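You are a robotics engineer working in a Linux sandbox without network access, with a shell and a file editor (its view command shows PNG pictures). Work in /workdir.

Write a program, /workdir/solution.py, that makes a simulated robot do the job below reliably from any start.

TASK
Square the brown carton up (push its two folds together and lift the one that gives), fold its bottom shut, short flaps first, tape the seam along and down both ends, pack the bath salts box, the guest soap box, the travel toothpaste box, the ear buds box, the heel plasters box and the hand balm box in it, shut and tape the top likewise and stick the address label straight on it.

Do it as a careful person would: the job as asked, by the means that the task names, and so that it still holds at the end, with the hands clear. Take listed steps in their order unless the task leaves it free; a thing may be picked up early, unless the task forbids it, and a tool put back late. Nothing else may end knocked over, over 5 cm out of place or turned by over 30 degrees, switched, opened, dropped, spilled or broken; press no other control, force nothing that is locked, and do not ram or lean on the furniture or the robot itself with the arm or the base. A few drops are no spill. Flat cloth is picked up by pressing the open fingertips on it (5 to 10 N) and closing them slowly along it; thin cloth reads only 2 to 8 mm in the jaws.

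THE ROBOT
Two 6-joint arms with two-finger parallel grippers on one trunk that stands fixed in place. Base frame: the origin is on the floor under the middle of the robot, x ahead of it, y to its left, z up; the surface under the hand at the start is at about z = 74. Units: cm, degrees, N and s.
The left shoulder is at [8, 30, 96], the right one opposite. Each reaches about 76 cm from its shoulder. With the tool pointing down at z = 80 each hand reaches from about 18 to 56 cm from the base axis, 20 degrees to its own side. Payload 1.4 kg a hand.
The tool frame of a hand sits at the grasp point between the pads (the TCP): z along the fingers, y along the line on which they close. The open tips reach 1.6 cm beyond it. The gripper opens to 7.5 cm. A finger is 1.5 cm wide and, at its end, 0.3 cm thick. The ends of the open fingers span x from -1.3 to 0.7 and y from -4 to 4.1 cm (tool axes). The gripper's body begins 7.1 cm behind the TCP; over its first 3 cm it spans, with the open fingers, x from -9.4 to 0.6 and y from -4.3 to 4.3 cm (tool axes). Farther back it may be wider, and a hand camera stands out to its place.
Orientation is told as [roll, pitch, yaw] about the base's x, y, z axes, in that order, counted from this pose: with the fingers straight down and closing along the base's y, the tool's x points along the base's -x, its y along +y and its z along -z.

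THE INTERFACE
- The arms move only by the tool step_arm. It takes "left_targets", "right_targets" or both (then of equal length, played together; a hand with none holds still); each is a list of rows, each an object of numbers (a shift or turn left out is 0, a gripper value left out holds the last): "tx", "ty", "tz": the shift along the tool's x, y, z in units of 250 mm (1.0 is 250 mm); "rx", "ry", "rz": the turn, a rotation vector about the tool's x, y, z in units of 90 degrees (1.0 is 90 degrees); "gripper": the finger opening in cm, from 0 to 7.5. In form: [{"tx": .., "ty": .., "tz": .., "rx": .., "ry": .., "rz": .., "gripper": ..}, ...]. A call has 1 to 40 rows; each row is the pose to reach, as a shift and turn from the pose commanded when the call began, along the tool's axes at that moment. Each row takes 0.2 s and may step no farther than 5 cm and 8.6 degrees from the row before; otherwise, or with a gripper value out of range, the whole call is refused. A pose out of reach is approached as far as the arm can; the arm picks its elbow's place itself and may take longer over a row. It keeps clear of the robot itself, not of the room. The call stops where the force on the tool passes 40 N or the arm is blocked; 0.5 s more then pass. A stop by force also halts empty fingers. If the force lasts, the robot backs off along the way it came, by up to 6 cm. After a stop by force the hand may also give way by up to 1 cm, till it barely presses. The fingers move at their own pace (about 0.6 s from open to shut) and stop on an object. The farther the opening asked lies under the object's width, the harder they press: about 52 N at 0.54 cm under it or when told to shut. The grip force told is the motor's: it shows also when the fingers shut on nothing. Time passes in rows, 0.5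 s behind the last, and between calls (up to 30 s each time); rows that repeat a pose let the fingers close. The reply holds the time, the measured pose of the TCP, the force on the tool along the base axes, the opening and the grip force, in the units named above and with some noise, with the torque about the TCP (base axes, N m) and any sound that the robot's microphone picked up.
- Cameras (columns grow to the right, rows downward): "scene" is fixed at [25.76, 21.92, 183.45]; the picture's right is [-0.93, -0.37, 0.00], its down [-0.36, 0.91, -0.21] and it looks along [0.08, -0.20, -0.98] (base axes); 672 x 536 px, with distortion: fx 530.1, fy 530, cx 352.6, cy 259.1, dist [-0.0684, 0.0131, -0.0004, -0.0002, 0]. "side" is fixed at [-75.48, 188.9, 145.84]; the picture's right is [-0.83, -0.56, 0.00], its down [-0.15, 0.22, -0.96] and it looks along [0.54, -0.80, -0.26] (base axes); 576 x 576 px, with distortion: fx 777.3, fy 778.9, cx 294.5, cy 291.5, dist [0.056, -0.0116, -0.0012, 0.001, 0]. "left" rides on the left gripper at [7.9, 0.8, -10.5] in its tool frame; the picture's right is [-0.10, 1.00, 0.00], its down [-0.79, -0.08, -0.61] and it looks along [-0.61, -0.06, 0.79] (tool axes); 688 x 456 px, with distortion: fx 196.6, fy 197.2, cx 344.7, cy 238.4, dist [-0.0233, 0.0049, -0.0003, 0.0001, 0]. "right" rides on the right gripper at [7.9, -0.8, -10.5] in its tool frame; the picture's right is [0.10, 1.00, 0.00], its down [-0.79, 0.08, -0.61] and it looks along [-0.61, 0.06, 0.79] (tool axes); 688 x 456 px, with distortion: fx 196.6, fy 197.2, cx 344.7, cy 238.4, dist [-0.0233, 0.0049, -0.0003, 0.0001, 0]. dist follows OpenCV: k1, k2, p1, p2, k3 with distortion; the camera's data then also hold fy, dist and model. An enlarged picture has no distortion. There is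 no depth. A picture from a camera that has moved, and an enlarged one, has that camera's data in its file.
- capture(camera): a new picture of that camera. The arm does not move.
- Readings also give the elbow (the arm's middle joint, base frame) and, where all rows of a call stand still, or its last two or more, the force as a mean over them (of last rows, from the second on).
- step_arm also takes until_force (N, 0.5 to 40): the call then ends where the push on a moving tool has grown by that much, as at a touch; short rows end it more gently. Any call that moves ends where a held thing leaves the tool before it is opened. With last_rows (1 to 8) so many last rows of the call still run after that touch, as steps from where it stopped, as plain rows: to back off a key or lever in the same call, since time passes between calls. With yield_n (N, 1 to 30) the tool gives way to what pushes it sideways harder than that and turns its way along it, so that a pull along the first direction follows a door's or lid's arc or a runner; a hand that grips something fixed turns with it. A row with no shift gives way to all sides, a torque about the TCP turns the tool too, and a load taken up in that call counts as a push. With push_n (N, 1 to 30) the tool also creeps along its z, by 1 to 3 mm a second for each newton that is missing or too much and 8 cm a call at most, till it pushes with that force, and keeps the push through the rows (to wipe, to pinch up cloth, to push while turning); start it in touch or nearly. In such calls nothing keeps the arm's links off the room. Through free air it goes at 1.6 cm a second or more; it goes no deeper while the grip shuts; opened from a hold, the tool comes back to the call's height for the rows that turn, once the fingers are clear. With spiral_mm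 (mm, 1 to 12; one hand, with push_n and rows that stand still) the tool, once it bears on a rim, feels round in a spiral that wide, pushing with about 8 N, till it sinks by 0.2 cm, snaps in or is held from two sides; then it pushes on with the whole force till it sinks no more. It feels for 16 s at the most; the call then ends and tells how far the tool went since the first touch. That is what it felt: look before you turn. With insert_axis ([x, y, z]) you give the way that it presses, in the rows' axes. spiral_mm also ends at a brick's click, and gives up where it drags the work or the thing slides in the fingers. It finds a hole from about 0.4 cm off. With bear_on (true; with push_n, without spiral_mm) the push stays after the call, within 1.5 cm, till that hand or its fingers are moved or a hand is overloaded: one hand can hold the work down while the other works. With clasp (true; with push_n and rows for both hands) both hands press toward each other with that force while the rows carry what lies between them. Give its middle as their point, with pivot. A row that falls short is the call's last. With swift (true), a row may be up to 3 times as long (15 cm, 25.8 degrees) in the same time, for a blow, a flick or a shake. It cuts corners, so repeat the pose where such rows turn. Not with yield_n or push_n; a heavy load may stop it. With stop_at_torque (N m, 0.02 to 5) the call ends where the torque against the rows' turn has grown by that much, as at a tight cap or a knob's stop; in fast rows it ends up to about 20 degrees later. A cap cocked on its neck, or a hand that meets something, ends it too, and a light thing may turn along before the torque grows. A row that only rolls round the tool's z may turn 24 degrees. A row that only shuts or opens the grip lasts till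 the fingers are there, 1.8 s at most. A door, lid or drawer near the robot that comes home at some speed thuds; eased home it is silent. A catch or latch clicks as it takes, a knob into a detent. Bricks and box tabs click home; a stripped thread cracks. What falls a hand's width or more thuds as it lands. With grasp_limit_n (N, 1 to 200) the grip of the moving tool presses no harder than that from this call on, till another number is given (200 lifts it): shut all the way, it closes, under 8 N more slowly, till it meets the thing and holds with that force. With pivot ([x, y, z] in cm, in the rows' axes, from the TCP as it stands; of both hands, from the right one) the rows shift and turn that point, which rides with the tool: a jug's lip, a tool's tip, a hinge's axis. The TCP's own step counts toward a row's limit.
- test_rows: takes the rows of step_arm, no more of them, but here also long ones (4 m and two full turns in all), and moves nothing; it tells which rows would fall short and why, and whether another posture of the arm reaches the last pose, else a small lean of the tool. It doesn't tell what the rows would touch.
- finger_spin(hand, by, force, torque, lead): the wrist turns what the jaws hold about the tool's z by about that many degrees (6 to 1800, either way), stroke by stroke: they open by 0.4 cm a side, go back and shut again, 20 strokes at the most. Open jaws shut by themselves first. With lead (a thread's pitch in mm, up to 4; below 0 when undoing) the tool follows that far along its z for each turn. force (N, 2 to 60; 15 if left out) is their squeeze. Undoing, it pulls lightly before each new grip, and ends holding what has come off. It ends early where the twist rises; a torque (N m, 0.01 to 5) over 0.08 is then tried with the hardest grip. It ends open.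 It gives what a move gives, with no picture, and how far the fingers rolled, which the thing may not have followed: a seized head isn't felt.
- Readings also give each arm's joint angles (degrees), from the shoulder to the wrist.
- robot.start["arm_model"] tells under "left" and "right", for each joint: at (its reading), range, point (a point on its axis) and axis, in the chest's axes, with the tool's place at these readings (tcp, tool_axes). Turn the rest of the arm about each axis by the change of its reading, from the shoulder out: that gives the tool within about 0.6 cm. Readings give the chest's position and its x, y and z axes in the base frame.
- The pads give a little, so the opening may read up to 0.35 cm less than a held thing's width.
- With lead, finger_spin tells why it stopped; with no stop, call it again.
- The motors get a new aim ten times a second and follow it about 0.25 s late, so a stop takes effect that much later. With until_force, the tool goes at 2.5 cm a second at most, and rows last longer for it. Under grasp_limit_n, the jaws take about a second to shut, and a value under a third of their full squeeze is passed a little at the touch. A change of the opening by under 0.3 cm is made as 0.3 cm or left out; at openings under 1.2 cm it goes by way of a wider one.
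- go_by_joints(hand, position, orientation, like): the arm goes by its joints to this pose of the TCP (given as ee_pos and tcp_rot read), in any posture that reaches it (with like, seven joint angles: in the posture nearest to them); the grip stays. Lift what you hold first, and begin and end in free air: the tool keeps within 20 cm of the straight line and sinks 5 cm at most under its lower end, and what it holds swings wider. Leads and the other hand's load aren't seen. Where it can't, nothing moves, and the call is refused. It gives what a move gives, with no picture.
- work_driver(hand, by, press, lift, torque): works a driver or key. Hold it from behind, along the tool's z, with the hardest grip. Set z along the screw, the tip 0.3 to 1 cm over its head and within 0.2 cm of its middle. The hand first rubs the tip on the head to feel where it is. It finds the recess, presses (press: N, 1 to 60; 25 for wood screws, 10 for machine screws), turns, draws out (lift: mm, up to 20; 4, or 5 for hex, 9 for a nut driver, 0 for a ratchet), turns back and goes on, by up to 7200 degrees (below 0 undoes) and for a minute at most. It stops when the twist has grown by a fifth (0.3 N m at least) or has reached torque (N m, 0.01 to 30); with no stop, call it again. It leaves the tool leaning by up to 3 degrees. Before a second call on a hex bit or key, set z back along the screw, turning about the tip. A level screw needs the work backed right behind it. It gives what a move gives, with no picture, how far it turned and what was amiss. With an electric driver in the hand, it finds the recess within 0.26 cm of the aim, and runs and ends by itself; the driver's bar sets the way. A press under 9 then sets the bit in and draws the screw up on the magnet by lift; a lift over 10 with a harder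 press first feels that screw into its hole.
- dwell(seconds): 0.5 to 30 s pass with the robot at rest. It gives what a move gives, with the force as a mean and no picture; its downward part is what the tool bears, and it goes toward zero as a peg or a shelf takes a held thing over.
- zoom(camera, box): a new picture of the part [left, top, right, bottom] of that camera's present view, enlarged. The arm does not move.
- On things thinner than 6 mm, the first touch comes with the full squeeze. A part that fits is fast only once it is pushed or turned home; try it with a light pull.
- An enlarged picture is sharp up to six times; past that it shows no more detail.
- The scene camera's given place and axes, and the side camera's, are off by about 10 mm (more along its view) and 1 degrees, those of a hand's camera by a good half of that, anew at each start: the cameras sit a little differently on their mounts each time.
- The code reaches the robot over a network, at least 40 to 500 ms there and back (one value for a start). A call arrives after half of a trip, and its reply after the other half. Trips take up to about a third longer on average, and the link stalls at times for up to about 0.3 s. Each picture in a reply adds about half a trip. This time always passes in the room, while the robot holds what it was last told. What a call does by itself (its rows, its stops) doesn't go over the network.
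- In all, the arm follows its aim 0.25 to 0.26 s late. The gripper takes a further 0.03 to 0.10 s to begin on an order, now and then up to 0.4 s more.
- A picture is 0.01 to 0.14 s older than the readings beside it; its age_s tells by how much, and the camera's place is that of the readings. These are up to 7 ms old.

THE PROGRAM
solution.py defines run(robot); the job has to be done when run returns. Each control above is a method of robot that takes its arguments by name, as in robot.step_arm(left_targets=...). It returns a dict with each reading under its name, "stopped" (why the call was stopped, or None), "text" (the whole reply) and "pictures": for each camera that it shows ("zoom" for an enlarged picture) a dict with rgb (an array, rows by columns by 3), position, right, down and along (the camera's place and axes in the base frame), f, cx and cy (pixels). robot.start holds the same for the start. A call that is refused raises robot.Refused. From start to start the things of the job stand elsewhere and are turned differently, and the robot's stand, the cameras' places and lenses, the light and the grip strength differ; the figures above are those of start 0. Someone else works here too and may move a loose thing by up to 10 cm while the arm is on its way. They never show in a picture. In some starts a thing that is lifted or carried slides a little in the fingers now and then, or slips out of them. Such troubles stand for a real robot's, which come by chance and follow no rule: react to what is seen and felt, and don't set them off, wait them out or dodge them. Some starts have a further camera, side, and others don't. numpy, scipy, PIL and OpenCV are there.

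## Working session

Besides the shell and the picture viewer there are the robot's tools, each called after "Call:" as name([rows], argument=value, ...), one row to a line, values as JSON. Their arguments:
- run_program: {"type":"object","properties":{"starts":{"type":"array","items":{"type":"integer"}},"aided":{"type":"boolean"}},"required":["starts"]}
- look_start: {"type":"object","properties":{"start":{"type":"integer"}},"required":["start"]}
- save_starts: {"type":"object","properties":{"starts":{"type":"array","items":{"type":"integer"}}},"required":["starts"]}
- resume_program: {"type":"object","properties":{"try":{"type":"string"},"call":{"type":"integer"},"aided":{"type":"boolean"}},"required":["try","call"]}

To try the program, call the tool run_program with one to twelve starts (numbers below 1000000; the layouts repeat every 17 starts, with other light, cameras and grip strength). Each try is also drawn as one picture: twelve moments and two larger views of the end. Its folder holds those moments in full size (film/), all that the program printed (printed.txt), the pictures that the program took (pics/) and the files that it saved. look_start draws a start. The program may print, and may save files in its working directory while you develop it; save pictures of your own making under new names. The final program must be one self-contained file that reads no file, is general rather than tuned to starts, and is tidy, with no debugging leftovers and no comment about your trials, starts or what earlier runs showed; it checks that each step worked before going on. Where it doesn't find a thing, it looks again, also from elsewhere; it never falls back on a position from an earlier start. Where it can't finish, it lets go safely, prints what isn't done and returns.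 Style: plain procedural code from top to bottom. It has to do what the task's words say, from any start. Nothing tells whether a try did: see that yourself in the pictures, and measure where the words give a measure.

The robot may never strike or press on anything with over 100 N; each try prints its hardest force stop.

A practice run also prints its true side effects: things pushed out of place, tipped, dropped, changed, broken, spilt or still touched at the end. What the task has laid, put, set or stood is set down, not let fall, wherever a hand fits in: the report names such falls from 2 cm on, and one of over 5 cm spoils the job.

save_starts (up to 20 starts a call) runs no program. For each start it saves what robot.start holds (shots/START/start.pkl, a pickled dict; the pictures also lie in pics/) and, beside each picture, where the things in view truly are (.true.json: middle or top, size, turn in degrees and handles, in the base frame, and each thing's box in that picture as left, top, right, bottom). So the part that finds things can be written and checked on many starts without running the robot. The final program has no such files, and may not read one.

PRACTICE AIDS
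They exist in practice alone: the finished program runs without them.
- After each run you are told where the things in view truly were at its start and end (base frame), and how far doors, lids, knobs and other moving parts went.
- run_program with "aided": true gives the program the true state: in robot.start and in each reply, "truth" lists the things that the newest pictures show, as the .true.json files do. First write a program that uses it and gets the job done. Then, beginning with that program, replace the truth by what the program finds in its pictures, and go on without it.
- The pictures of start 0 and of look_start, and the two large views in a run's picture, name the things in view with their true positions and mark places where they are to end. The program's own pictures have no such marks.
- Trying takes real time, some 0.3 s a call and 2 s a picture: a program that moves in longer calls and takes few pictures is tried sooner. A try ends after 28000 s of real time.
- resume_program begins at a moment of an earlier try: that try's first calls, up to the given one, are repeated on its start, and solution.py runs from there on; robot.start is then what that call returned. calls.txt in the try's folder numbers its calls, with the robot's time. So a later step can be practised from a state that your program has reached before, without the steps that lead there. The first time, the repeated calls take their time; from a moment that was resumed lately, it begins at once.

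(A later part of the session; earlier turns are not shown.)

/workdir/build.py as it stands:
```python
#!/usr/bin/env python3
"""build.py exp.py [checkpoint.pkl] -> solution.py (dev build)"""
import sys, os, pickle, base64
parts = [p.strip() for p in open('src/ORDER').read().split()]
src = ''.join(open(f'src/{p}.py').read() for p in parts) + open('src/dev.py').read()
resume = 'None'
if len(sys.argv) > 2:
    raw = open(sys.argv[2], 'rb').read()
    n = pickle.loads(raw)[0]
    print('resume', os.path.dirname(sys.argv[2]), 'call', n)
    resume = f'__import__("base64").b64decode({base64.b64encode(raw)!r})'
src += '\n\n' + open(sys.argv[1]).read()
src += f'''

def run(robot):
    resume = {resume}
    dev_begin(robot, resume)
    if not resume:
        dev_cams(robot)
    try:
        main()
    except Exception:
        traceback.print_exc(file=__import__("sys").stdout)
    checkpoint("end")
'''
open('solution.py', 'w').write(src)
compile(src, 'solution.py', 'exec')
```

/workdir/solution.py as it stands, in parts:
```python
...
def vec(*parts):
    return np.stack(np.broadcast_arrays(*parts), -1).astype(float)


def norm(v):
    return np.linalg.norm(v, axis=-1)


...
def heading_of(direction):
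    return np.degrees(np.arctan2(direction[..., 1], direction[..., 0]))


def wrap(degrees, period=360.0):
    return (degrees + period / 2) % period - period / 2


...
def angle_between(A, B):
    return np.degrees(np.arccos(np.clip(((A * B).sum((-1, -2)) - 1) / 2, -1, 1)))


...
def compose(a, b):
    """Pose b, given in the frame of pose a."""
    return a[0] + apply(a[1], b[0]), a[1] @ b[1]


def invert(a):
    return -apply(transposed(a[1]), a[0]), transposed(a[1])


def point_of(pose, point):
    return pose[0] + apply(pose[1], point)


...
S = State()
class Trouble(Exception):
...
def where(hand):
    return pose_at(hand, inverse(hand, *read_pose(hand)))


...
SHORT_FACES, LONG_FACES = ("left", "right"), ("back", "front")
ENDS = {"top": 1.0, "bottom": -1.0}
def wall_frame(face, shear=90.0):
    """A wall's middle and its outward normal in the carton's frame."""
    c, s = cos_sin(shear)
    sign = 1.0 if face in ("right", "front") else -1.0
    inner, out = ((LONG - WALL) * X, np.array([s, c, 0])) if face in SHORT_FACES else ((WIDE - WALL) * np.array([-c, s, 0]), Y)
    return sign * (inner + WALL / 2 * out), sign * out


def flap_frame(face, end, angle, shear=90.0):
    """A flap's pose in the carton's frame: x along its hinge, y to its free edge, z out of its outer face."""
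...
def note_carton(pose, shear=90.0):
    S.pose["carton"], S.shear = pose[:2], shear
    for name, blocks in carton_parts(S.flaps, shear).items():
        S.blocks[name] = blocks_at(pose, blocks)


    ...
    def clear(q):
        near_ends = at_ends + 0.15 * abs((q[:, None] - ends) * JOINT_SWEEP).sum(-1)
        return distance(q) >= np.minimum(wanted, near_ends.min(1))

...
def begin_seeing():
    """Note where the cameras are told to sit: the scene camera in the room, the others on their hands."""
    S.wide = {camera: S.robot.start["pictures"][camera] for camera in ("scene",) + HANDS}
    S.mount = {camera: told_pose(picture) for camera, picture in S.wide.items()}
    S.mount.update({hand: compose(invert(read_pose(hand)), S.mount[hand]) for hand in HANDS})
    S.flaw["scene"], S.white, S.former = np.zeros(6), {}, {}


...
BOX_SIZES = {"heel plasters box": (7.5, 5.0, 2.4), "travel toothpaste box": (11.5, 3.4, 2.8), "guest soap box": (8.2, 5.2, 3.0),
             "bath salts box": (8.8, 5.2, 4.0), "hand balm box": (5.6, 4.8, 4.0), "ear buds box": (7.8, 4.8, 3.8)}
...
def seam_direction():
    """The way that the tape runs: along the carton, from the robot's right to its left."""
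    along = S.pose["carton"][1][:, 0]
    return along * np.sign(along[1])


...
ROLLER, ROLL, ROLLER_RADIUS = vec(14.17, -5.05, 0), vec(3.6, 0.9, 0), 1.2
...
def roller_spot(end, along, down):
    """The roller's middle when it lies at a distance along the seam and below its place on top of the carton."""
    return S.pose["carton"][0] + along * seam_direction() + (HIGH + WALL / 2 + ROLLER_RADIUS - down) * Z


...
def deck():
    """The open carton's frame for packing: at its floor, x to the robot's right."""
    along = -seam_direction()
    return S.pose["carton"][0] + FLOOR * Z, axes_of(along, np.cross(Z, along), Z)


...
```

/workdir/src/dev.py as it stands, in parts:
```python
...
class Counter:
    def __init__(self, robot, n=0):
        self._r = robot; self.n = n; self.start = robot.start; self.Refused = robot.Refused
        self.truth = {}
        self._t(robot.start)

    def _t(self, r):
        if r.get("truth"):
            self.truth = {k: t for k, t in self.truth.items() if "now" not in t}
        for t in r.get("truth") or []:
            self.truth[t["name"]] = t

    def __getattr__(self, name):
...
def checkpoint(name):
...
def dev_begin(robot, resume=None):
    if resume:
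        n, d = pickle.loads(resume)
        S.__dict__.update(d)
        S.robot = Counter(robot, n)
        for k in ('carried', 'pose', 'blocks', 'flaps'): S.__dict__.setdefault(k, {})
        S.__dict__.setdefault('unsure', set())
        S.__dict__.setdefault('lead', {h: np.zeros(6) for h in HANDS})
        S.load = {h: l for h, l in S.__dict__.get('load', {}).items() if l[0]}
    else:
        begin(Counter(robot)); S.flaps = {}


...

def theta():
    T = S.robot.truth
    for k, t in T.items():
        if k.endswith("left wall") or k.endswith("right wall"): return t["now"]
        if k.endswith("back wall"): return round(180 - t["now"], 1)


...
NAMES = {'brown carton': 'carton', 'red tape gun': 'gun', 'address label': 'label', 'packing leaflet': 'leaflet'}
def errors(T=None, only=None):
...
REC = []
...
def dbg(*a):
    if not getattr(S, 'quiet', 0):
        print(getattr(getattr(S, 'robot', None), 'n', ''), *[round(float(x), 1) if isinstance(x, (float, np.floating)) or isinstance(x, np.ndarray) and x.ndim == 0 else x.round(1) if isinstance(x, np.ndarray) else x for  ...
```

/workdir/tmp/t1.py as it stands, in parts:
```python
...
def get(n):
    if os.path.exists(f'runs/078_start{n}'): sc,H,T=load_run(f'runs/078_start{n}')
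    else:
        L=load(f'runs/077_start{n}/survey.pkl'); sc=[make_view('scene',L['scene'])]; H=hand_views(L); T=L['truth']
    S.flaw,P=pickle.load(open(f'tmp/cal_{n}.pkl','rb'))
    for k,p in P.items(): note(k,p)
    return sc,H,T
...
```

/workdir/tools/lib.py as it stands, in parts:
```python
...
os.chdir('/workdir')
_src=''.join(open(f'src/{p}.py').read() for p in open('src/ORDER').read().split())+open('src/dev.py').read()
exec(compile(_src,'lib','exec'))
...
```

```bash
cd /workdir; cat src/turn.py src/tape.py
```

```text
# ---------------------------------------------------------------- moving and turning the carton

def carton_blocks(*without):
    return [one for name, blocks in carton_parts(S.flaps, S.shear).items() if name not in without for one in blocks]


def carton_margin(poses):
    """How far the carton keeps from all else at these poses."""
    points = point_of(invert(S.pose["carton"]), edge_points("carton")[::3])
    balls = np.c_[points, np.zeros(len(points))]
    return min(clearance(moved(balls, pose), room(*CARTON_PARTS)[1:]) for pose in poses)


def tumble(start, angle, place, heading):
    """The carton's poses as it is turned about its long axis, just over the table, while it goes to a place and heading."""
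    spin = wrap(heading - heading_of(start[1][:, 0]), 180)
    return [shifted(on_table((start[0] + t * (place - start[0]), turn(Z, t * spin) @ start[1] @ turn(X, t * angle)), carton_blocks()),
                    0.2 * (0 < t < 1) * Z) for t in np.linspace(0, 1, 7)]


def flap_grips(face, end, alongs=(-4, 0, 4)):
    return compose(flap_frame(face, end, S.flaps.get((face, end), 0.0), S.shear), pinches(1.5, alongs))


def best_grip(hand, face, end, poses):
    """The margin and the pose, in the carton's frame, of the pinch of a flap that leaves most room through all these poses."""
    grips = flap_grips(face, end)
    margins = [margin(hand, compose(pose, grips), hand_balls(4.0), room(*CARTON_PARTS)) for pose in poses]
    margins.append(2 * clearance(moved(hand_balls(4.0, -0.5), compose(poses[0], grips)), blocks_at(S.pose["carton"], carton_blocks((face, end)))))
    margins += [slack(hand, backed_off(compose(pose, grips))) / 6 for pose in (poses[0], poses[-1])]
    least = np.minimum.reduce(margins)
    k = np.argmax(np.minimum(least, 2.5) + 0.05 * np.mean(margins, 0))
    return least[k], pick(grips, k)


def reach_in(hand, pose, opening, back=4.5):
    """Bring the open fingers round a flap, after a last look at the carton."""
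    fingers(**{hand: opening})
    go(hand, backed_off(pose, back))
    pose = compose(stayed("carton"), pose)
    move(**{hand: [pose]}, step=1.0)
    return pose


def pinched(*hands):
    require(all(0.1 < gap(hand) < 0.6 for hand in hands), "the fingers missed the flap")


def carry(hand, grip, poses):
    """Lead the pinched carton through its poses, let go of it and draw the fingers back."""
    pinched(hand)
    move(**{hand: [compose(pose, grip) for pose in poses]}, step=1.2, swing=4.0, hold=2)
    dbg(fl('carried'))
    fingers(**{hand: 3.0})
    note_carton(poses[-1])
    move(**{hand: [backed_off(compose(poses[-1], grip))]}, step=1.5)


def plan_raise(end, place, heading):
    """The margin, the grip and the poses with which the left hand stands the lying carton up with this end on top.

    Where the hand cannot lie level it meets the upper flap askew, which bends a little."""
    start, face = S.pose["carton"], max(LONG_FACES, key=lambda face: outward(face)[2])
    way = np.sign((start[1] @ turn(X, 90.0))[2, 2]) * ENDS[end]
    poses, plans = tumble(start, 90 * way, place, heading), []
    line = point_of(compose(start, flap_frame(face, end, 0, S.shear)), (FLAP - 1.5) * Y)
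    for tilt in (0, 20):
        askew = turn(start[1][:, 0], way * tilt)
        path = [(line + askew @ (start[0] - line), askew @ start[1])] + poses[1 + tilt // 15:]
        least, grip = best_grip("left", face, end, path)
        plans.append((min(least, carton_margin(poses), 2.0) - tilt / 40, grip, path))
    return max(plans, key=lambda plan: plan[0])


def raise_carton(end, spots):
    spot = first_good(spots, lambda spot: plan_raise(end, *spot)[0], 1.3)
    least, grip, poses = plan_raise(end, *spot)
    dbg('raise', spot, least, desc('left', compose(poses[0], grip)), desc('left', compose(poses[-1], grip)))
    pinch = reach_in("left", compose(poses[0], grip), 4.0)
    move([shifted(pinch, angle_between(poses[0][1], S.pose["carton"][1]) / 14 * Z)], grip={"left": 0}, step=0.5, hold=4)
    carry("left", grip, poses[1:])


def plan_laying(place, heading):
    """The margin, the grip and the poses with which the right hand lays the carton on its near wall: it pinches
    the far top flap by its end, past the short flap."""
    start, far = S.pose["carton"], faces_for_hands(LONG_FACES)["left"]
    poses = tumble(start, 90 if far == "back" else -90, place, heading)
    inward = -seam_direction()
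    pinch = point_of(compose(start, flap_frame(far, "top", 0, S.shear)), 3.2 * Y) - 10.3 * inward, aim(heading_of(inward), 50, 180)
    grip = compose(invert(start), pinch)
    hands = [compose(pose, grip) for pose in poses] + [backed_off(compose(poses[-1], grip), 5)]
    least = min(margin("right", pose, hand_balls(3.0), room(*CARTON_PARTS)) for pose in hands)
    return min(least, carton_margin(poses)), grip, poses


def lay_on_side(spots):
    def judge(spot):
        least, _, poses = plan_laying(*spot)
        return min(least, supposing(poses[-1], lambda: plan_raise("top", *UPRIGHT_SPOTS[0])[0])) if least > 0 else least

    spot = first_good(spots, judge, 1.3)
    least, grip, poses = plan_laying(*spot)
    pinch, inward = compose(poses[0], grip), -seam_direction()
    far = outward(faces_for_hands(LONG_FACES)["left"])
    press, also = best_touch("left", roller_spot(-1, ROLLER_RADIUS - 0.5) + 5 * far, Z, body_balls("right", pinch, hand_balls(3.0)) + (0, 0, 0, 3))
    dbg('lay', spot, least, also)
    fingers(right=3.0, left=0)
    go("right", shifted(pinch, -4.5 * inward + Z))
    go("left", shifted(press, 3 * Z))
    move([press, with_tip(press, -22 * Z)], step=0.8)
    move(right=[shifted(pinch, -2.5 * inward), with_tip(pinch, 6 * inward)], step=0.6, hold=2)
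    fingers(5, right=0)
    move([press], [pinch], step=0.8)
    lift(4 * Z, "left")
    stand_by("left")
    carry("right", grip, poses[1:])


def slide_carton(end, target):
    """Pinch a long flap and slide the standing carton to a pose."""
    for _ in range(3):
        if norm(target[0] - S.pose["carton"][0]) < 1.5 and angle_between(target[1], S.pose["carton"][1]) < 3.5:
            return
        poses = [between(S.pose["carton"], target, t)[:2] for t in np.linspace(0, 1, 5)]
        least, grip, hand = max([(*best_grip(hand, face, end, poses), hand) for hand in HANDS for face in LONG_FACES], key=lambda plan: plan[0])
        dbg('slide', hand, least, desc(hand, compose(poses[0], grip)), desc(hand, compose(poses[-1], grip)))
        reach_in(hand, compose(poses[0], grip), 4.0)
        fingers(5, **{hand: 0})
        carry(hand, grip, poses[1:] + [target])
        stand_by(hand)
        track()


def spot_pose(spot, end):
    """The standing carton's pose at a place and heading, turned whichever way round is nearer."""
    heading = heading_of(S.pose["carton"][1][:, 0])
    return standing(*spot[0][:2], heading + wrap(spot[1] - heading, 180), end)


def spots(*ranges):
    return [(vec(x, y, TABLE), heading) for x, y, heading in itertools.product(*ranges)]


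UPSIDE_DOWN_SPOTS = spots((44,), (-5,), (-65, -55))
LYING_SPOTS = spots((50, 47, 44), (-7, -11), (-44, -34, -54))
UPRIGHT_SPOTS = spots((47,), (-7,), (-24, -44))
PACKING_SPOT = vec(43, -15, TABLE), -65
SEAM_SPOTS = spots((50, 48, 46), (-7, -10, -13), (-26, -30, -35))


# ---------------------------------------------------------------- the tape gun

# The gun's frame: x from the handle to the roll, y to the blade's side, z up as it lies.
ROLLER, ROLL, ROLLER_RADIUS = vec(14.17, -5.05, 0), vec(3.6, 0.9, 0), 1.2
GUN_WEIGHT, GUN_CENTRE = 4.3, vec(3, -0.5, 0)
GUN_BALLS = np.array([(*(ROLL + 3.4 * toward(a) + z * Z), 2.0) for a in range(0, 360, 40) for z in (-1, 1)]
                     + [(x, -1.7, -0.6, 1.6) for x in (-14, -11.5, -9, -6.5, -4)]
                     + [(*(ROLLER + z * Z), ROLLER_RADIUS) for z in (-1.6, 0, 1.6)] + [(11.5, -3.2, -2, 1.2), (9.5, -2.2, -2, 1.6)])
# The wrist can take the gun as it is found only one way round, and can tape with it only the other way round.
PLAIN_GRIP, TAPING_GRIP = (vec(-6, -1.7, -0.6), aim(0, 20)), (vec(-6, -1.7, -0.6), aim(0, 10, 180))
END_WALL, TAIL = LONG + ROLLER_RADIUS, 7.2
# The roller's places along the seam and below the top, and the gun's tilts.
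FIRST_WALL = ((-END_WALL - 1.5, 6.0, 10), (-END_WALL, -1, 10))
LAST_WALL = ((9.5, 0, 30), (END_WALL + 1, -1, 58), (END_WALL, TAIL, 55), (END_WALL, TAIL, 35))


def take_gun(grip):
    """Take the gun by its handle and raise it a little."""
    relocate("gun")
    fingers(right=5.5)
    go("right", backed_off(compose(S.pose["gun"], grip), 6))
    stayed("gun")
    pose = compose(S.pose["gun"], grip)
    move(right=[backed_off(pose, 3), pose], step=1.0, hold=1)
    fingers(5, right=0)
    require(abs(gap("right") - 2.2) < 0.5, "the fingers missed the gun's handle")
    take_up("right", "gun", grip, GUN_BALLS)
    S.load["right"] = GUN_WEIGHT, point_of(invert(grip), GUN_CENTRE)
    lift(2.5 * Z, "right", step=1.0)


def lay_gun(target):
    pose = compose(target, S.grip["right"])
    go("right", shifted(pose, 2.5 * Z))
    move(right=[pose], step=0.6)
    del S.load["right"]
    move(right=[pose], hold=1)
    let_go("right", target, 5.5)
    move(right=[backed_off(pose, 6)])


def turn_gun():
    """Lay the gun down aside, turned so that it can be taken for taping."""
    def judge(pose):
        hands = [backed_off(compose(pose, grip), by) for grip in (PLAIN_GRIP, TAPING_GRIP) for by in (0, 6)]
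        balls = moved(GUN_BALLS, pose)
        return min(clearance(balls, room("gun")[1:] + work_area()), (balls[:, 0] - balls[:, 3]).min() - S.near_edge + 4, 69 + balls[:, 1].min(),
                   *(margin("right", hand, hand_balls(5.5), room("gun")[1:]) for hand in hands))

    places = [(vec(x, y, THINGS["gun"].height), turn(Z, yaw)) for x, y, yaw in zip(*grid(range(34, 56, 3), range(-58, -41, 3), range(35, 86, 10)))]
    target = first_good(sorted(places, key=lambda pose: norm(pose[0] - (42, -54, 77))), judge, 2.0)
    dbg('gun to', target[0], heading_of(target[1][:, 0]))
    take_gun(PLAIN_GRIP)
    lay_gun(target)
    S.gun_place = target


def return_gun():
    take_gun(PLAIN_GRIP)
    lay_gun(S.home)
    stand_by("right")
    relocate("gun")
    require(norm(S.pose["gun"][0] - S.home[0]) < 3 and angle_between(S.pose["gun"][1], S.home[1]) < 15, "the gun is not back")


def gun_axes(travel, tilt):
    """The gun upright over its roller, its handle tilted ahead by an angle."""
    c, s = cos_sin(tilt)
    return axes_of(-s * travel - c * Z, s * Z - c * travel, np.cross(Z, travel))


def roller_spot(along, down):
    """The roller's middle when it lies at a distance along the seam and below its place on top of the carton."""
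    return S.pose["carton"][0] + along * seam_direction() + (HIGH + WALL / 2 + ROLLER_RADIUS - down) * Z


def rolling(along, down, tilt, push=np.zeros(3)):
    """The right hand's pose with the gun's roller at a place on the seam, where it exerts a force."""
    grip = S.grip.get("right", TAPING_GRIP)
    return placed(roller_spot(along, down), gun_axes(seam_direction(), tilt) @ grip[1], point_of(invert(grip), ROLLER), push)


def hand_with_gun():
    return np.vstack([hand_balls(2.2), moved(GUN_BALLS, invert(TAPING_GRIP))])


def straddle():
    """The left hand's pose with a fingertip on each long flap."""
    R = aim(heading_of(-seam_direction()), 50)
    return roller_spot(6, ROLLER_RADIUS - 0.5) - R @ TIP_BALL, R


def plan_hold():
    """The margin and the pose of the left hand as it presses on the carton's top while the gun works on the last wall."""
    rival = np.vstack([body_balls("right", rolling(*stage), hand_with_gun()) for stage in LAST_WALL])
    heading, lean, along = grid(range(-130, -50, 10), (36, 46, 56), (-4, 0, 4))
    R = aim(heading, lean)
    poses = roller_spot(along[:, None], ROLLER_RADIUS - 0.5) + 5 * np.cross(seam_direction(), Z) - R @ TIP_BALL, R
    margins = margin("left", poses, hand_balls(0, 1.0), room(*CARTON_PARTS), rival)
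    return margins.max(), pick(poses, margins.argmax())


def seam_spot(end):
    """Where the carton can stand for its long flaps to be folded and taped."""
    def taping():
        least = min(margin("right", rolling(*stage), hand_with_gun(), room(*CARTON_PARTS)) for stage in FIRST_WALL + LAST_WALL)
        return min(least + 0.3, plan_hold()[0])

    def judge(pose):
        return min(supposing(pose, lambda: min(plan_long_breaks(end)[-1], carton_margin([pose]))),
                   supposing(pose, taping, {(face, end): 90.0 for face in LONG_FACES}))

    return first_good([spot_pose(spot, end) for spot in SEAM_SPOTS], judge)


def hold_flaps_down(end):
    """Press both long flaps shut with the left hand, a finger on each."""
    faces = faces_for_hands(LONG_FACES)
    far, near = FLAP * (1 - cos_sin(angles_of(faces.values(), end))[1])
    require(far + near < 6.0, "the long flaps stand too far open")
    pose, aside = straddle(), (far - near) / 2 * outward(faces["left"])
    fingers(left=7.5)
    go("left", shifted(pose, 7 * Z + aside))
    move([with_tip(shifted(pose, 3.5 * Z + aside), -4 * Z), with_tip(shifted(pose, 1.5 * Z), -10 * Z), with_tip(pose, -20 * Z)], step=0.7)
    note_flaps(LONG_FACES, end, 90.0)


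def roll_tape():
    """Roll tape up the first end wall, along the seam and down the last wall, and cut it there."""
    ahead, down, low = 6 * seam_direction(), -6 * Z, FIRST_WALL[0][1]
    go("right", rolling(*FIRST_WALL[0]))
    move(right=[rolling(-END_WALL, low, 10), rolling(-END_WALL, low, 10, ahead)], step=0.6, hold=3)
    dbg(gt('press'))
    move(right=[rolling(-END_WALL, 2.2, 10, ahead), rolling(-END_WALL, 2.2, 10), rolling(-END_WALL - 0.5, -1, 10), rolling(-10.2, -1, 10),
                rolling(-10.2, 0, 10), rolling(-10.2, 0, 10, down), rolling(1, 0, 10, down)], step=0.6)
    dbg(gt('half'))
    move([straddle(), shifted(straddle(), 3 * Z + 2 * seam_direction())], step=1.0)
    fingers(left=0)
    stand_by("left")
    move(right=[rolling(9.5, 0, 30, down)], step=0.6)
    least, holding = plan_hold()
    dbg('hold', least)
    go("left", shifted(holding, 3 * Z))
    move([holding, with_tip(holding, -22 * Z)], step=0.8)
    move(right=[rolling(9.5, 0, 30), rolling(10, -1, 35), rolling(END_WALL + 1, -1, 58), rolling(END_WALL + 1, 2.4, 58), rolling(END_WALL, 2.4, 58)], step=0.7)
    dbg(gt('wall'))
    move(right=[rolling(END_WALL, 2.4, 58, -ahead)] * 2 + [rolling(END_WALL, TAIL, 55, -ahead)], step=0.5, hold=1)
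    dbg(gt('down'))
    move(right=[rolling(END_WALL, TAIL, tilt, -ahead) for tilt in (48, 48, 41, 41, 34, 34, 27, 27)], step=0.5)
    dbg(gt('cut'))
    move(right=[rolling(END_WALL + 1, TAIL, 27), rolling(END_WALL + 4, 5, 27), rolling(END_WALL + 2, -8, 20)], step=1.0)
    move([holding, shifted(holding, 4 * Z)])


def tape_seam(end):
    take_gun(TAPING_GRIP)
    go("right", rolling(-END_WALL - 1, -8, 10))
    look_in_hand("right")
    track(*[(face, end) for face in LONG_FACES])
    hold_flaps_down(end)
    roll_tape()
    stand_by("left")
    lay_gun(S.gun_place)
    require(look_at_flaps(LONG_FACES, end).min() > 80, "the tape does not hold the flaps")
    note_flaps(SHORT_FACES + LONG_FACES, end, 90.0)
```

```bash
cd /workdir; cat src/pack.py src/label.py
```

```text
# ---------------------------------------------------------------- moving and packing the boxes

# Each box's slot, in the order of packing: x, y, the height of what lies under it, and its turn.
# Tall boxes stay near the middle, clear of the short flaps as these swing in.
SLOTS = {"heel plasters box": (7.0, 3.5, 0.0, 0), "travel toothpaste box": (-4.8, -3.1, 0.0, 0), "guest soap box": (6.5, -2.3, 0.0, 0),
         "bath salts box": (-1.1, 3.5, 0.0, 0), "hand balm box": (-0.7, -4.3, 2.8, 0), "ear buds box": (-0.5, 2.9, 4.0, 90)}
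FLOOR, RELEASE_HEIGHT, BOX_SQUEEZE = -4.5, 1.2, 14


def box_size(name):
    return np.array(BOX_SIZES[name])


def box_block(name, pose):
    return block(pose[0], box_size(name) / 2, pose[1])


def box_balls(name):
    """Balls along a box's edges, in its own frame."""
    half = box_size(name) / 2 - 0.3
    steps = vec(*grid(np.linspace(-1, 1, 7), (-1, 0, 1), (-1, 1)))
    return np.array([(*(step * half), 0.3) for step in steps if (abs(step) == 1).sum() > 1])


def box_grips(name):
    """Ways to hold a box from above, in its own frame: anywhere along it, leaning, and across either side that fits."""
    length, width, height = box_size(name)
    place, lean, yaw = grid(np.linspace(-1, 1, 7), range(-72, 73, 6), range(0, 360, 180 if length > 6 else 90))
    R = aim(yaw, lean)
    tip = toward(yaw) * (place * (np.where(yaw % 180, width, length) / 2 - 1.5))[:, None] + (height / 2 - 1.4) * Z
    return tip - R @ TIP, R


def grip_width(name, grip):
    return abs(grip[1][..., 1]) @ box_size(name)


def swayed(pose, grips, yaws, tilts):
    """The box's poses when it is turned a little about the grip, as the jaws will set it straight, and what that costs."""
    yaw, tilt = grid(yaws, tilts)
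    across = axes_of(np.cross(grips[1][:, :, 1], Z), grips[1][:, :, 1], Z)[:, None]
    R = across @ turn(Z, yaw) @ turn(X, tilt) @ transposed(across)
    pivot = point_of(grips, TIP)[:, None] * (1, 1, 0)
    return compose(pose, (pivot - apply(R, pivot), R)), abs(yaw) / 45 + abs(tilt) / 25


def best_of_each(poses, scores):
    chosen = np.arange(len(scores)), scores.argmax(1)
    return pick(poses, chosen), scores[chosen]


def table_options(hand, name, pose, grips, yaws=(0,), tilts=(0,)):
    """For each grip the hand's best pose at a box on the table, and its score."""
    boxes, cost = swayed(pose, grips, yaws, tilts)
    poses = compose(boxes, (grips[0][:, None], grips[1][:, None]))
    local = hand_balls(7.0)
    margins = np.minimum.reduce([margin(hand, poses, local, room(name)[1:]), slack(hand, shifted(poses, 4 * Z)) / 6 + 0.5])
    fine = margins > -1
    balls = moved(local, pick(poses, fine))
    margins[fine] = np.minimum.reduce([margins[fine], 0.8 + clearance(balls, [TABLE_TOP]), 1.0 + 2 * clearance(balls, [box_block(name, pose)])])
    # Where the jaws meet the box askew, both have to land well short of its ends.
    seen = compose(invert(pose), poses)
    skew = np.minimum(abs(seen[1][..., :2, 1]).min(-1), 0.7)
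    lengthwise = abs(np.cross(grips[1][:, :, 1], Z))
    to_end = (lengthwise * (box_size(name) / 2 - abs(point_of(grips, TIP)))).sum(-1)[:, None]
    short = 1.4 + grip_width(name, grips)[:, None] / 2 * skew / np.sqrt(1 - skew ** 2) - to_end
    return best_of_each(poses, np.minimum(margins, 1.5) - cost - 4 * np.maximum(short, 0))


def deck():
    """The open carton's frame for packing: at its floor, x to the robot's right."""
    along = -seam_direction()
    return S.pose["carton"][0] + FLOOR * Z, axes_of(along, np.cross(Z, along), Z)


def slot_pose(name, above=0.0):
    x, y, z, yaw = SLOTS[name]
    return compose(deck(), (vec(x, y, z + above + box_size(name)[2] / 2), turn(Z, yaw)))


def shaft(*without):
    """The room's blocks, with the open carton's walls and flaps made thick outward."""
    rim = HIGH + FLAP - FLOOR
    walls = [block(side * (inner + 1.2) + rim / 2 * Z, (LONG + WIDE - inner + 1) * (1 - abs(side) - Z) + 1.2 * abs(side) + rim / 2 * Z)
             for axis, inner in ((X, LONG - WALL), (Y, WIDE - WALL)) for side in (axis, -axis)]
    return room(*CARTON_PARTS, *without) + blocks_at(deck(), walls)


def slot_options(name, grips):
    """For each grip the right hand's best pose to let go of a box in its slot, and its score."""
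    boxes, cost = swayed(slot_pose(name, RELEASE_HEIGHT), grips, (0,), range(-24, 25, 3))
    poses = compose(boxes, (grips[0][:, None], grips[1][:, None]))
    margins = np.minimum(margin("right", poses, hand_balls(grip_width(name, grips).max() + 0.7), shaft(name)),
                         slack("right", shifted(poses, 5 * Z)) / 6 + 0.5)
    return best_of_each(poses, np.minimum(margins, 1.5) - 0.2 * cost - 0.03 * norm(grips[0][:, None, :2]))


def way_out(pose, local, blocks, height):
    """Poses that take the right hand up out of the carton, each where it has most room."""
    rng, path = np.random.default_rng(0), [pose[:2]]
    shifts, spins = rng.normal(0, 0.45, (300, 3)) * (1, 1, 0), rng.normal(0, 0.055, (300, 3))
    while path[-1][0][2] < height:
        options = path[-1][0] + 1.2 * Z + shifts, from_rotvec(spins) @ path[-1][1]
        margins = margin("right", options, local, blocks)
        path.append(pick(options, np.argmax(np.minimum(margins, 2.5) - 0.1 * norm(shifts) - norm(spins))))
    return path


def take_box(hand, name, pose, grip):
    fingers(**{hand: 7.0})
    go(hand, shifted(pose, 4 * Z))
    pose = compose(stayed(name), pose)
    move(**{hand: [shifted(pose, 3 * Z), pose]}, step=1.0, hold=1)
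    fingers(7, **{hand: 0}, grasp_limit_n=BOX_SQUEEZE)
    dbg('gap', gap(hand), grip_width(name, grip))
    require(abs(gap(hand) - grip_width(name, grip)) < 0.6, f"the fingers missed the {name}")
    take_up(hand, name, grip, box_balls(name))
    lift(4 * Z, hand, step=1.0)


def plan_shift(name, targets):
    """The hand, grip, poses and target with which a box is best taken to one of some places on the table, and the score."""
    grips, plans = box_grips(name), []
    for hand in HANDS:
        takes, scores = table_options(hand, name, S.pose[name], grips, (0, -12, 12, -24, 24, -36, 36), (0, -10, 10, -20, 20, -30, 30))
        best = np.argsort(-scores)[:40]
        for target, worth in targets if scores.max() > -1.5 else ():
            sets, also = table_options(hand, name, target, pick(grips, best))
            total = scores[best] + np.minimum(also, worth) + 3 * np.minimum(also, 0.5)
            k = total.argmax()
            plans.append((total[k], hand, pick(grips, best[k]), pick(takes, best[k]), pick(sets, k), target, scores[best[k]], also[k], worth))
    return max(plans, key=lambda plan: plan[0])


def shift_box(name, targets):
    _, hand, grip, taking, setting, target, *info = plan_shift(name, targets)
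    dbg('shift', name, hand, np.array(info), desc(hand, taking), desc(hand, setting), target[0])
    take_box(hand, name, taking, grip)
    go(hand, shifted(setting, 3 * Z))
    move(**{hand: [with_tip(setting, -1.5 * Z)]}, step=0.8, hold=1)
    let_go(hand, target, 7.0)
    lift(4 * Z, hand)
    stand_by(hand)
    relocate(name)


def lying(name, x, y, yaw):
    return vec(x, y, TABLE + box_size(name)[2] / 2), turn(Z, yaw)


def plan_packing(name, pose, grips, releases, scores):
    """The grip and the poses with which the right hand best takes a box from a pose to its slot, and what that loses."""
    plans = []
    for half_turn in (0, 180):
        takes, also = table_options("right", name, (pose[0], pose[1] @ turn(Z, half_turn)), grips)
        total = 3 * (scores - scores.max()) + np.minimum(also - 1.0, 0) + 1.0
        k = total.argmax()
        plans.append((total[k], pick(grips, k), pick(takes, k), pick(releases, k)))
    return max(plans, key=lambda plan: plan[0])


def slot_choices(name):
    grips = box_grips(name)
    releases, scores = slot_options(name, grips)
    best = np.argsort(-scores)[:30]
    return pick(grips, best), pick(releases, best), scores[best]


def staging_places(name, choices):
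    places = [lying(name, *place) for place in zip(*grid((40, 44, 48), (3, 7, 11), range(0, 180, 20)))]
    places = [place for place in places if clearance(moved(box_balls(name), place), room(name)[1:]) > 1.5]
    return [(place, plan_packing(name, place, *choices)[0]) for place in places]


def pack_box(name):
    relocate(name)
    choices = slot_choices(name)
    if plan_packing(name, S.pose[name], *choices)[0] < 0.5:
        shift_box(name, staging_places(name, choices))
    score, grip, taking, release = plan_packing(name, S.pose[name], *choices)
    dbg('pack', name, score, choices[2][0], grip[0], desc('right', taking), desc('right', release))
    take_box("right", name, taking, grip)
    rim = S.pose["carton"][0][2] + HIGH + FLAP
    way_in = way_out(release, riding("right"), shaft(), rim + 8)[::-1]
    go("right", way_in[0])
    look_in_hand("right")
    move(right=way_in[1:], step=1.0, swing=4.0, hold=1)
    opening = grip_width(name, grip) + 0.7
    let_go("right", slot_pose(name), opening)
    move(right=way_out(release, hand_balls(opening), shaft(name), rim + 3)[1:], step=1.5)
    stand_by("right")
    track()
    dbg(contents())


def work_area():
    """Blocks over the places that the carton, the gun and the hands will need."""
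    area = [block((49, -8, TABLE), (17, 19, 6)), block((48, -9, TABLE), (26, 8, 6), turn(Z, -29)),
            block(PACKING_SPOT[0], (15, 12, 6), turn(Z, PACKING_SPOT[1])), block((44, 7, TABLE), (10, 10, 6))]
    start, end = flat_place(S.pose["carton"]), squaring_place()
    for t in (0, 0.5, 1) if S.shear < 55 else ():
        place, heading = start[0] + t * (end[0] - start[0]), start[1] + t * wrap(end[1] - start[1])
        area += [block(place + 7.5 * toward(heading), half, turn(Z, heading)) for half in ((19.5, 13.2, 6), (23.5, 8, 6))]
    return area


def stays_in_reach(name, pose):
    """Whether a hand can take a box from this pose once the carton stands open for packing."""
    def best():
        return max(table_options(hand, name, pose, box_grips(name), (0, -24, 24), (0, -20, 20))[1].max() for hand in HANDS)

    return supposing(standing(*PACKING_SPOT[0][:2], PACKING_SPOT[1], "top"), best, {(face, "bottom"): 90.0 for face in SHORT_FACES + LONG_FACES}) > 0


def free_places(name):
    """Poses for a box beside the work, where the table is seen to be bare, and what each is worth."""
    view, found = shoot("scene")[0], []
    for x, y in zip(*grid(range(20, 70, 4), range(-60, 61, 4))):
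        hand = HANDS[y < 0]
        pose = lying(name, x, y, heading_of(vec(x, y, 0) - arm_base(hand)))
        balls = moved(box_balls(name), pose)
        bare = colour_votes([view], vec(*np.meshgrid(x + np.arange(-4, 5), y + np.arange(-4, 5)), TABLE), "table")[..., 0].mean()
        free = min(clearance(balls, room(name)[1:]) - 2, clearance(balls, work_area()))
        if free > 0.5 and bare > 0.7 and x > S.near_edge + 2:
            found.append((pose, min(free, 3) / 3 - norm(pose[0] - S.pose[name][0]) / 50 - abs(norm(pose[0] - arm_base(hand)) - 48) / 30))
    return sorted(found, key=lambda one: -one[1])


def clear_away(name):
    """Move a box aside if it lies in the way of the work, or would get out of reach behind it."""
    if clearance(moved(box_balls(name), S.pose[name]), work_area()) < 0 or not stays_in_reach(name, S.pose[name]):
        relocate(name)
        places = free_places(name)
        sides = [[place for place in places if place[0][0][1] * side > 0][:6] for side in SIDE.values()]
        shift_box(name, [place for place in sides[0] + sides[1] if stays_in_reach(name, place[0])])


# ---------------------------------------------------------------- the address label

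LABEL_PINCH, LABEL_OFF_SEAM = -4.0, 3.8
LABEL_BALLS = np.array([(x, y, -0.3 * (y + 4), 1.5) for x in (-2.5, 2.5) for y in (-1.5, 1.5, 4.5)])


def label_place():
    """The label's pose on the shut carton: beside the seam and along it."""
    along = -seam_direction()
    return S.pose["carton"][0] + (HIGH + WALL / 2) * Z + LABEL_OFF_SEAM * np.cross(Z, along), axes_of(np.cross(along, Z), along, Z)


def take_label():
    """Pinch the end of the label that stands out of the feeder, and draw it off."""
    relocate("label")
    slant, lean, roll = grid(range(-40, 41, 5), (66, 72, 78), (90, -90))
    R = aim(90 + slant, lean, roll)
    grips, pose = (LABEL_PINCH * Y - R @ TIP, R), S.pose["label"]
    stages = [pose, shifted(pose, -11 * pose[1][:, 1] + Z), shifted(label_place(), 1.3 * Z)]
    margins = np.minimum.reduce([slack("left", compose(stage, grips)) / 6 for stage in stages]
                                + [margin("left", compose(stage, grips), hand_balls(3.0, -1.0), room("label")) for stage in stages[:2]])
    k = np.argmax(np.minimum(margins, 1.5) - abs(slant) / 60 + lean / 60)
    grip = pick(grips, k)
    dbg('label', margins[k], slant[k], lean[k], roll[k])
    fingers(left=3.0)
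    go("left", shifted(compose(pose, grip), -5 * pose[1][:, 1]))
    stayed("label")
    pose = S.pose["label"]
    move([compose(pose, grip)], step=0.8, hold=1)
    settle(left=compose(pose, grip))
    fingers(6, left=0)
    S.blocks["feeder"] = S.blocks["label"][1:]
    take_up("left", "label", grip, LABEL_BALLS)
    move([compose(shifted(pose, -back * pose[1][:, 1] + up * Z), grip) for back, up in ((3, 0.3), (11, 1), (13, 8))], step=0.6)


def stick_label():
    """Lay the label's free end on the carton, press it on, let go of the other end and wipe it all down."""
    target = label_place()
    pose = compose(shifted(target, 1.3 * Z), S.grip["left"])
    go("left", shifted(pose, 6 * Z))
    settle(left=shifted(pose, 6 * Z))
    lift(-6 * Z, "left", step=0.6)
    press, least = best_touch("right", point_of(target, vec(0, 2.5, 0.5)), Z, body_balls("left", pose, hand_balls(2)))
    dbg('press', least, desc('right', press))
    fingers(right=0)
    go("right", shifted(press, 4 * Z))
    move(right=[press, with_tip(press, -12 * Z)], step=0.6, hold=2)
    let_go("left", target, 1.6)
    del S.blocks["label"]
    move([shifted(pose, -4 * target[1][:, 1]), shifted(pose, -6 * target[1][:, 1] + 7 * Z)], step=0.8)
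    stand_by("left")
    wipe = ((0, -4.8), (2.4, -4.8), (2.4, 4.8), (0, 4.8), (-2.4, 4.8), (-2.4, -4.8))
    spots = [shifted(press, target[1] @ vec(x, y - 2.5, 0)) for x, y in wipe]
    move(right=[with_tip(spot, -8 * Z) for spot in spots] + [spots[-1], shifted(spots[-1], 4 * Z)], step=0.8)
    stand_by("right")
```

```bash
cd /workdir; cp src/dev.py old/dev_ctx10.py; python3 - <<'E'
import re
s=open('src/dev.py').read()
def cut(name):
    global s
    s,n=re.subn(r'\ndef %s\(.*?(?=\n\n\n|\Z)\n\n'%name,'',s,flags=re.S); assert n==1,(name,n)
for n in 'dev_flaw true_things look upright_carton sync_upright true_carton gt contents fl dump'.split(): cut(n)
s=re.sub(r'DEV_FLAW = .*\n\n\n','',s)
s=s.replace('''        self.truth = {}
        self._t(robot.start)''','''        self.truth = {}; self.union = {}
        self._t(robot.start)''').replace('''            self.truth[t["name"]] = t
''','''            self.truth[t["name"]] = self.union[t["name"]] = t
''')
s=s.replace("for k in ('carried', 'pose', 'blocks', 'flaps')","for k in ('carried', 'pose', 'blocks', 'flaps', 'held', 'grip')")
s=s.replace('''def theta():
    T = S.robot.truth
''','''def theta(T):
''')
s=s.replace('''    if not getattr(S, 'quiet', 0):
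''','''    if not getattr(S, 'quiet', 0) and a != (None,):
''')
s+='''

CHEAT = set()


def flap_text(T):
    return " ".join("".join(w[0] for w in k.split()[2:4]) + f"={t['now']:.0f}" for k, t in sorted(T.items()) if 'now' in t and 'flap' in k and abs(t['now']) > 0.7)


def fl(tag=''):
    T = S.robot.truth; c = T.get('brown carton', {})
    return f"{tag} th={theta(T)} {flap_text(T)} {c.get('centre')} {c.get('yaw')} {c.get('tilt')}"


def carton_truth(T):
    A = []; B = []; th = theta(T) or S.shear; flaps = {}
    if 'brown carton' in T: A.append(wall_frame('front', th)[0]); B.append(T['brown carton']['centre'])
    for w in SHORT_FACES + LONG_FACES:
        if f'brown carton {w} wall' in T: A.append(wall_frame(w, th)[0]); B.append(T[f'brown carton {w} wall']['centre'])
        for e in ENDS:
            t = T.get(f'brown carton {w} {e} flap')
            if t: A.append(flap_frame(w, e, 0, th)[0]); B.append(t['pivot']); flaps[w, e] = t['now']
    if 'brown carton inside' in T: A.append(vec(0, 0, -4.5)); B.append(T['brown carton inside']['top'])
    A = np.array(A); B = np.array(B)
    if len(A) < 3 or np.linalg.svd(A - A.mean(0))[1][1] < 2:
        return None
    R = Rotation.align_vectors(B - B.mean(0), A - A.mean(0))[0].as_matrix()
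    return (B.mean(0) - R @ A.mean(0), R), th, flaps


def carton_error(true, pose=None, shear=None, flaps=None):
    if not true: return 'no truth'
    (O, R), th, fa = true
    pose = pose or S.pose['carton']; shear = shear or S.shear; flaps = S.flaps if flaps is None else flaps
    e = pose[0] - O
    return (f"({e[0]:.1f},{e[1]:.1f},{e[2]:.1f}) hd {wrap(heading_of(pose[1][:, 0]) - heading_of(R[:, 0])):.1f} sh {shear - th:.0f} " +
            " ".join(k[0][0] + k[1][0] + f"{flaps.get(k, 0) - a:+.0f}" for k, a in sorted(fa.items()) if abs(flaps.get(k, 0) - a) > 3))


def state_copy():
    import copy
    d = {k: v for k, v in S.__dict__.items() if k not in ("robot", "now", "wide")}
    return copy.deepcopy(d)


def dump(name, **more):
    pickle.dump(dict(rec=REC[:], truth=dict(S.robot.union), **more), open(f'rec_{S.robot.n:04d}_{name}.pkl', 'wb')); REC.clear()


_track, _relocate, _look_in_hand = track, relocate, look_in_hand


def track(*flaps, **k):
    if not hasattr(S.robot, 'union'): return _track(*flaps, **k)
    S.robot.union = {}; REC.clear(); prior = state_copy(); result = None
    try:
        result = _track(*flaps, **k)
    except Trouble:
        if 'carton' not in CHEAT: raise
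    finally:
        true = carton_truth(S.robot.union)
        dump('track', prior=prior, flaps=flaps)
    if true:
        (O, R), th, fa = true
        print(f"{S.robot.n} TRACK true {O.round(1)} hd {heading_of(R[:, 0]):.0f} up {R[2].round(2)} th {th:.0f} {flap_text(S.robot.union)} | prior {carton_error(true, prior['pose'].get('carton'), prior['shear'], prior['flaps'])} | seen {carton_error(true)} {result and np.round(result, 2)}")
        if 'carton' in CHEAT:
            S.flaps.update(fa); note_carton((O, R), th)
    else:
        print(S.robot.n, 'TRACK no truth', result, fl())
    return result


def relocate(name):
    if name == 'carton' or not hasattr(S.robot, 'union'): return _relocate(name)
    S.robot.union = {}; REC.clear(); prior = state_copy()
    result = _relocate(name)
    print(S.robot.n, 'SEEN', errors(S.robot.union, [name]), 'moved', norm(S.pose[name][0] - prior['pose'].get(name, S.pose[name])[0]).round(1))
    dump('relocate', prior=prior, thing=name)
    return result


def look_in_hand(hand):
    S.robot.union = {}; REC.clear(); prior = state_copy(); name = S.held[hand]
    _look_in_hand(hand)
    t = {NAMES.get(k, k): t for k, t in S.robot.union.items()}.get(name)
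    at = lambda grip: compose(where(hand), invert(grip))
    if t: print(S.robot.n, 'INHAND', name, 'prior', (at(prior['grip'][hand])[0] - t['centre']).round(1), 'seen', (at(S.grip[hand])[0] - t['centre']).round(1), 'turned', angle_between(prior['grip'][hand][1], S.grip[hand][1]).round(1))
    dump('hand', prior=prior, hand=hand)


def gt(tag=''):
    """roller place in seam coordinates, by the readings"""
    t = seam_direction(); o = roller_spot(0, 0); B = np.array([t, np.cross(Z, t), Z])
    G = compose(where('right'), invert(S.grip['right']))
    beta = np.degrees(np.arctan2(-G[1][:, 0] @ t, -G[1][2, 0]))
    c = S.robot.truth.get('brown carton', {})
    return f"{tag} roller {(B @ (point_of(G, ROLLER) - o)).round(1)} b={beta:.0f} C {c.get('centre')} {c.get('yaw')}"


def contents():
    D = invert(deck()); out = []
    for n in BOX_SIZES:
        t = S.robot.union.get(n)
        if t and norm(point_of(D, np.array(t['centre']))) < 14: out.append(f"{n[:5]} {point_of(D, np.array(t['centre'])).round(1)} {wrap(t['yaw'] - heading_of(deck()[1][:, 0]), 180):.0f} {t.get('tilt')}")
    return 'in: ' + ' | '.join(out)


def run_steps(until=None):
    """dev: the steps one after the other, with a checkpoint after each"""
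    if 'step' not in S.__dict__:
        begin_seeing(); S.step = 0
    while S.step < (until or len(STEPS)):
        what, step, *args = STEPS[S.step]
        t = time.process_time()
        step(*args)
        if S.step == 0: print(errors()); REC.clear()
        S.step += 1
        print(f'DONE {what} cpu {time.process_time() - t:.0f}', end=' '); checkpoint(f'{S.step:02d}')
'''
open('src/dev.py','w').write(s)
E
cat > exp/all.py <<'E'
def main():
    CHEAT.add('carton')
    run_steps()
E
python3 build.py exp/all.py; python3 -c "import solution"; cat tools/lib.py; cat tmp/t1.py; cat tools/sv.py; python3 -m pyflakes solution.py 2>&1 | head
```

```text
import os
os.chdir('/workdir')
_src=''.join(open(f'src/{p}.py').read() for p in open('src/ORDER').read().split())+open('src/dev.py').read()
exec(compile(_src,'lib','exec'))
S.flaw={h:np.zeros(18) for h in HANDS}; S.goal,S.load,S.carried,S.pose,S.blocks,S.flaps,S.held,S.grip=({} for _ in range(8))
exec(open('/workdir/tools/sv.py').read())
def get(n):
    if os.path.exists(f'runs/078_start{n}'): sc,H,T=load_run(f'runs/078_start{n}')
    else:
        L=load(f'runs/077_start{n}/survey.pkl'); sc=[make_view('scene',L['scene'])]; H=hand_views(L); T=L['truth']
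    S.flaw,P=pickle.load(open(f'tmp/cal_{n}.pkl','rb'))
    for k,p in P.items(): note(k,p)
    return sc,H,T
if __name__=='__main__':
  ims=[]
  for n in range(17):
    sc,H,T=get(n); v=sc[0]
    P=vec(*np.meshgrid(np.arange(115,0,-0.4),np.arange(90,-90,-0.4),indexing='ij'),74)
    px,_=project(v.lens,view_pose(v),P)
    im=np.clip(cv2.remap(v.rgb,px.astype(np.float32),None,cv2.INTER_LINEAR),0,255).astype(np.uint8)
    for y in range(-80,81,20): cv2.line(im,(int((90-y)/0.4),0),(int((90-y)/0.4),8),(255,0,0),1)
    for x in range(20,101,20): cv2.line(im,(0,int((115-x)/0.4)),(8,int((115-x)/0.4)),(255,0,0),1)
    cv2.putText(im,str(n),(15,25),0,0.7,(255,0,0),2)
    ims.append(im)
  sheet(ims,4)
exec(open('/workdir/tools/lib.py').read())
import glob,sys,time
NAMES={'brown carton':'carton','red tape gun':'gun','address label':'label','packing leaflet':'leaflet'}
class Fake:
    pass
def load(f):
    L=pickle.load(open(f,'rb')); r=Fake(); r.start=dict(L['start']); r.start['pictures']={'scene':L['scene'],**{h:dict(L['mounts'][h],rgb=L['views'][0]['pic']['rgb']) for h in HANDS}}
    begin(r); S.flaps={}; S.shear=2.0; begin_seeing()
    S.now=dict(S.now); 
    for h in HANDS: S.now[h+'_ee_pos']=PARK[h][0]; S.now[h+'_tcp_rot']=Rotation.from_matrix(PARK[h][1]@TOOL_DOWN).as_euler('xyz',degrees=True); S.now[h+'_finger_gap']=0
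    return L
def overlay(view,rgb,names,s=1.5):
    im=cv2.resize(np.clip(view.rgb-8,0,255).astype(np.uint8),None,fx=s,fy=s,interpolation=cv2.INTER_CUBIC)
    for n in names:
        k,line,*_=edge_profiles(view,n,{},0.4,others_than(n))
        for u in line[:,12]: cv2.circle(im,tuple(((u+0.5)*s*16-8).astype(int)),16,(0,255,0),-1,cv2.LINE_AA,4)
    return im
def undist(p): return cv2.undistort(p['rgb'],lens_of(p),np.array(p['dist'])) if 'dist' in p else p['rgb']
def hand_views(L):
    out=[]; keep=S.now
    for v in L['views']:
        S.now=v['now']; out.append(make_view(v['hand'],v['pic']))
    S.now=keep; return out
def zoom_views(L):
    out=[]
    for n,p in L['zooms'].items(): out.append(make_view('scene',p)); out[-1].name=NAMES.get(n,n)
    return out
def sheet(ims,cols,f='tmp/a.png',w=1900):
    H=max(i.shape[0] for i in ims); W=max(i.shape[1] for i in ims)
    ims=[np.pad(i,((0,H-i.shape[0]),(0,W-i.shape[1]),(0,0))) for i in ims]; ims+=[np.zeros_like(ims[0])]*(-len(ims)%cols)
    im=np.vstack([np.hstack(ims[k:k+cols]) for k in range(0,len(ims),cols)]); s=min(1,w/im.shape[1])
    Image.fromarray(cv2.resize(im,None,fx=s,fy=s,interpolation=cv2.INTER_AREA)).save(f)
def set_truth(T):
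    for k,t in T.items():
        n=NAMES.get(k,k)
        if n not in THINGS: continue
        p=np.array(t['centre'])
        if n=='carton': R=flat_axes(t['yaw']); note(n,(p-R@wall_frame('front',S.shear)[0],R))
        else: note(n,(vec(p[0],p[1],THINGS[n].height),turn(Z,t['yaw'])))
FINGER_ENDS=vec(0.65,(0,0),1.6)
def find_finger_ends(hand, views):
    """The pixels at the ends of the open fingers, which stay dark in all of a hand's views."""
    bright, ends = np.max([view.rgb[..., 1] for view in views], 0).astype(np.float32), []
    for place in project(views[0].lens, S.mount[hand], FINGER_ENDS)[0]:
        patch = cv2.resize(cv2.getRectSubPix(bright, (41, 41), tuple(place)), None, fx=5, fy=5, interpolation=cv2.INTER_CUBIC)
        rows, columns = np.nonzero(patch < np.percentile(patch, (3, 50)).mean())
        ends.append(place + (vec(columns[rows < rows.min() + 10].mean(), rows.min()) - 102) / 5)
    return np.array(ends)


COL={'table':(150,150,120),'floor':(160,110,100),'dark':(30,30,30),'white':(255,255,255),'brown':(150,90,20),'tape':(255,130,0),'red':(255,0,0),'pink':(255,130,180),'purple':(150,0,200),'blue':(0,60,255),'yellow':(255,255,0),'green':(0,200,0)}
def cmap(v,s=3.7):
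    im=(v.colours@np.array([COL[e[0]] for e in PALETTE],np.float32)); im[~v.free]=im[~v.free]*0.3+(0,90,90)
    return cv2.resize(im.astype(np.uint8),None,fx=s,fy=s,interpolation=cv2.INTER_NEAREST)
import json
def read_pic(f):
    p=json.load(open(f[:-4]+'.json')); p['rgb']=np.array(Image.open(f).convert('RGB')); return p
def set_now(h,pose,g=0):
    S.now[h+'_ee_pos']=pose[0]; S.now[h+'_tcp_rot']=Rotation.from_matrix(pose[1]@TOOL_DOWN).as_euler('xyz',degrees=True); S.now[h+'_finger_gap']=g
def start_truth(n):
    T={}
    for k in (n%17,n%17+17):
        for f in glob.glob(f'shots/{k}/pics/*.true.json'): T.update({t['name']:t for t in json.load(open(f))['things']})
    return T
def load_run(d):
    n=int(d.rstrip('/').split('start')[1]); r=Fake(); r.start=pickle.load(open(f'shots/{n}/start.pkl','rb')); begin(r); begin_seeing(); S.now=dict(S.now); sc,H=[],[]
    for f in sorted(glob.glob(d+'/pics/*.png')):
        k,cam=os.path.basename(f)[:-4].split('_')
        if k=='000' or len(H)==16: continue
        p=read_pic(f)
        for h in HANDS: set_now(h,compose(told_pose(p),invert(S.mount[h])) if h==cam else PARK[h])
        (sc if cam=='scene' else H).append(make_view(cam,p))
    return sc,H,start_truth(n)
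python3.13: No module named pyflakes
```

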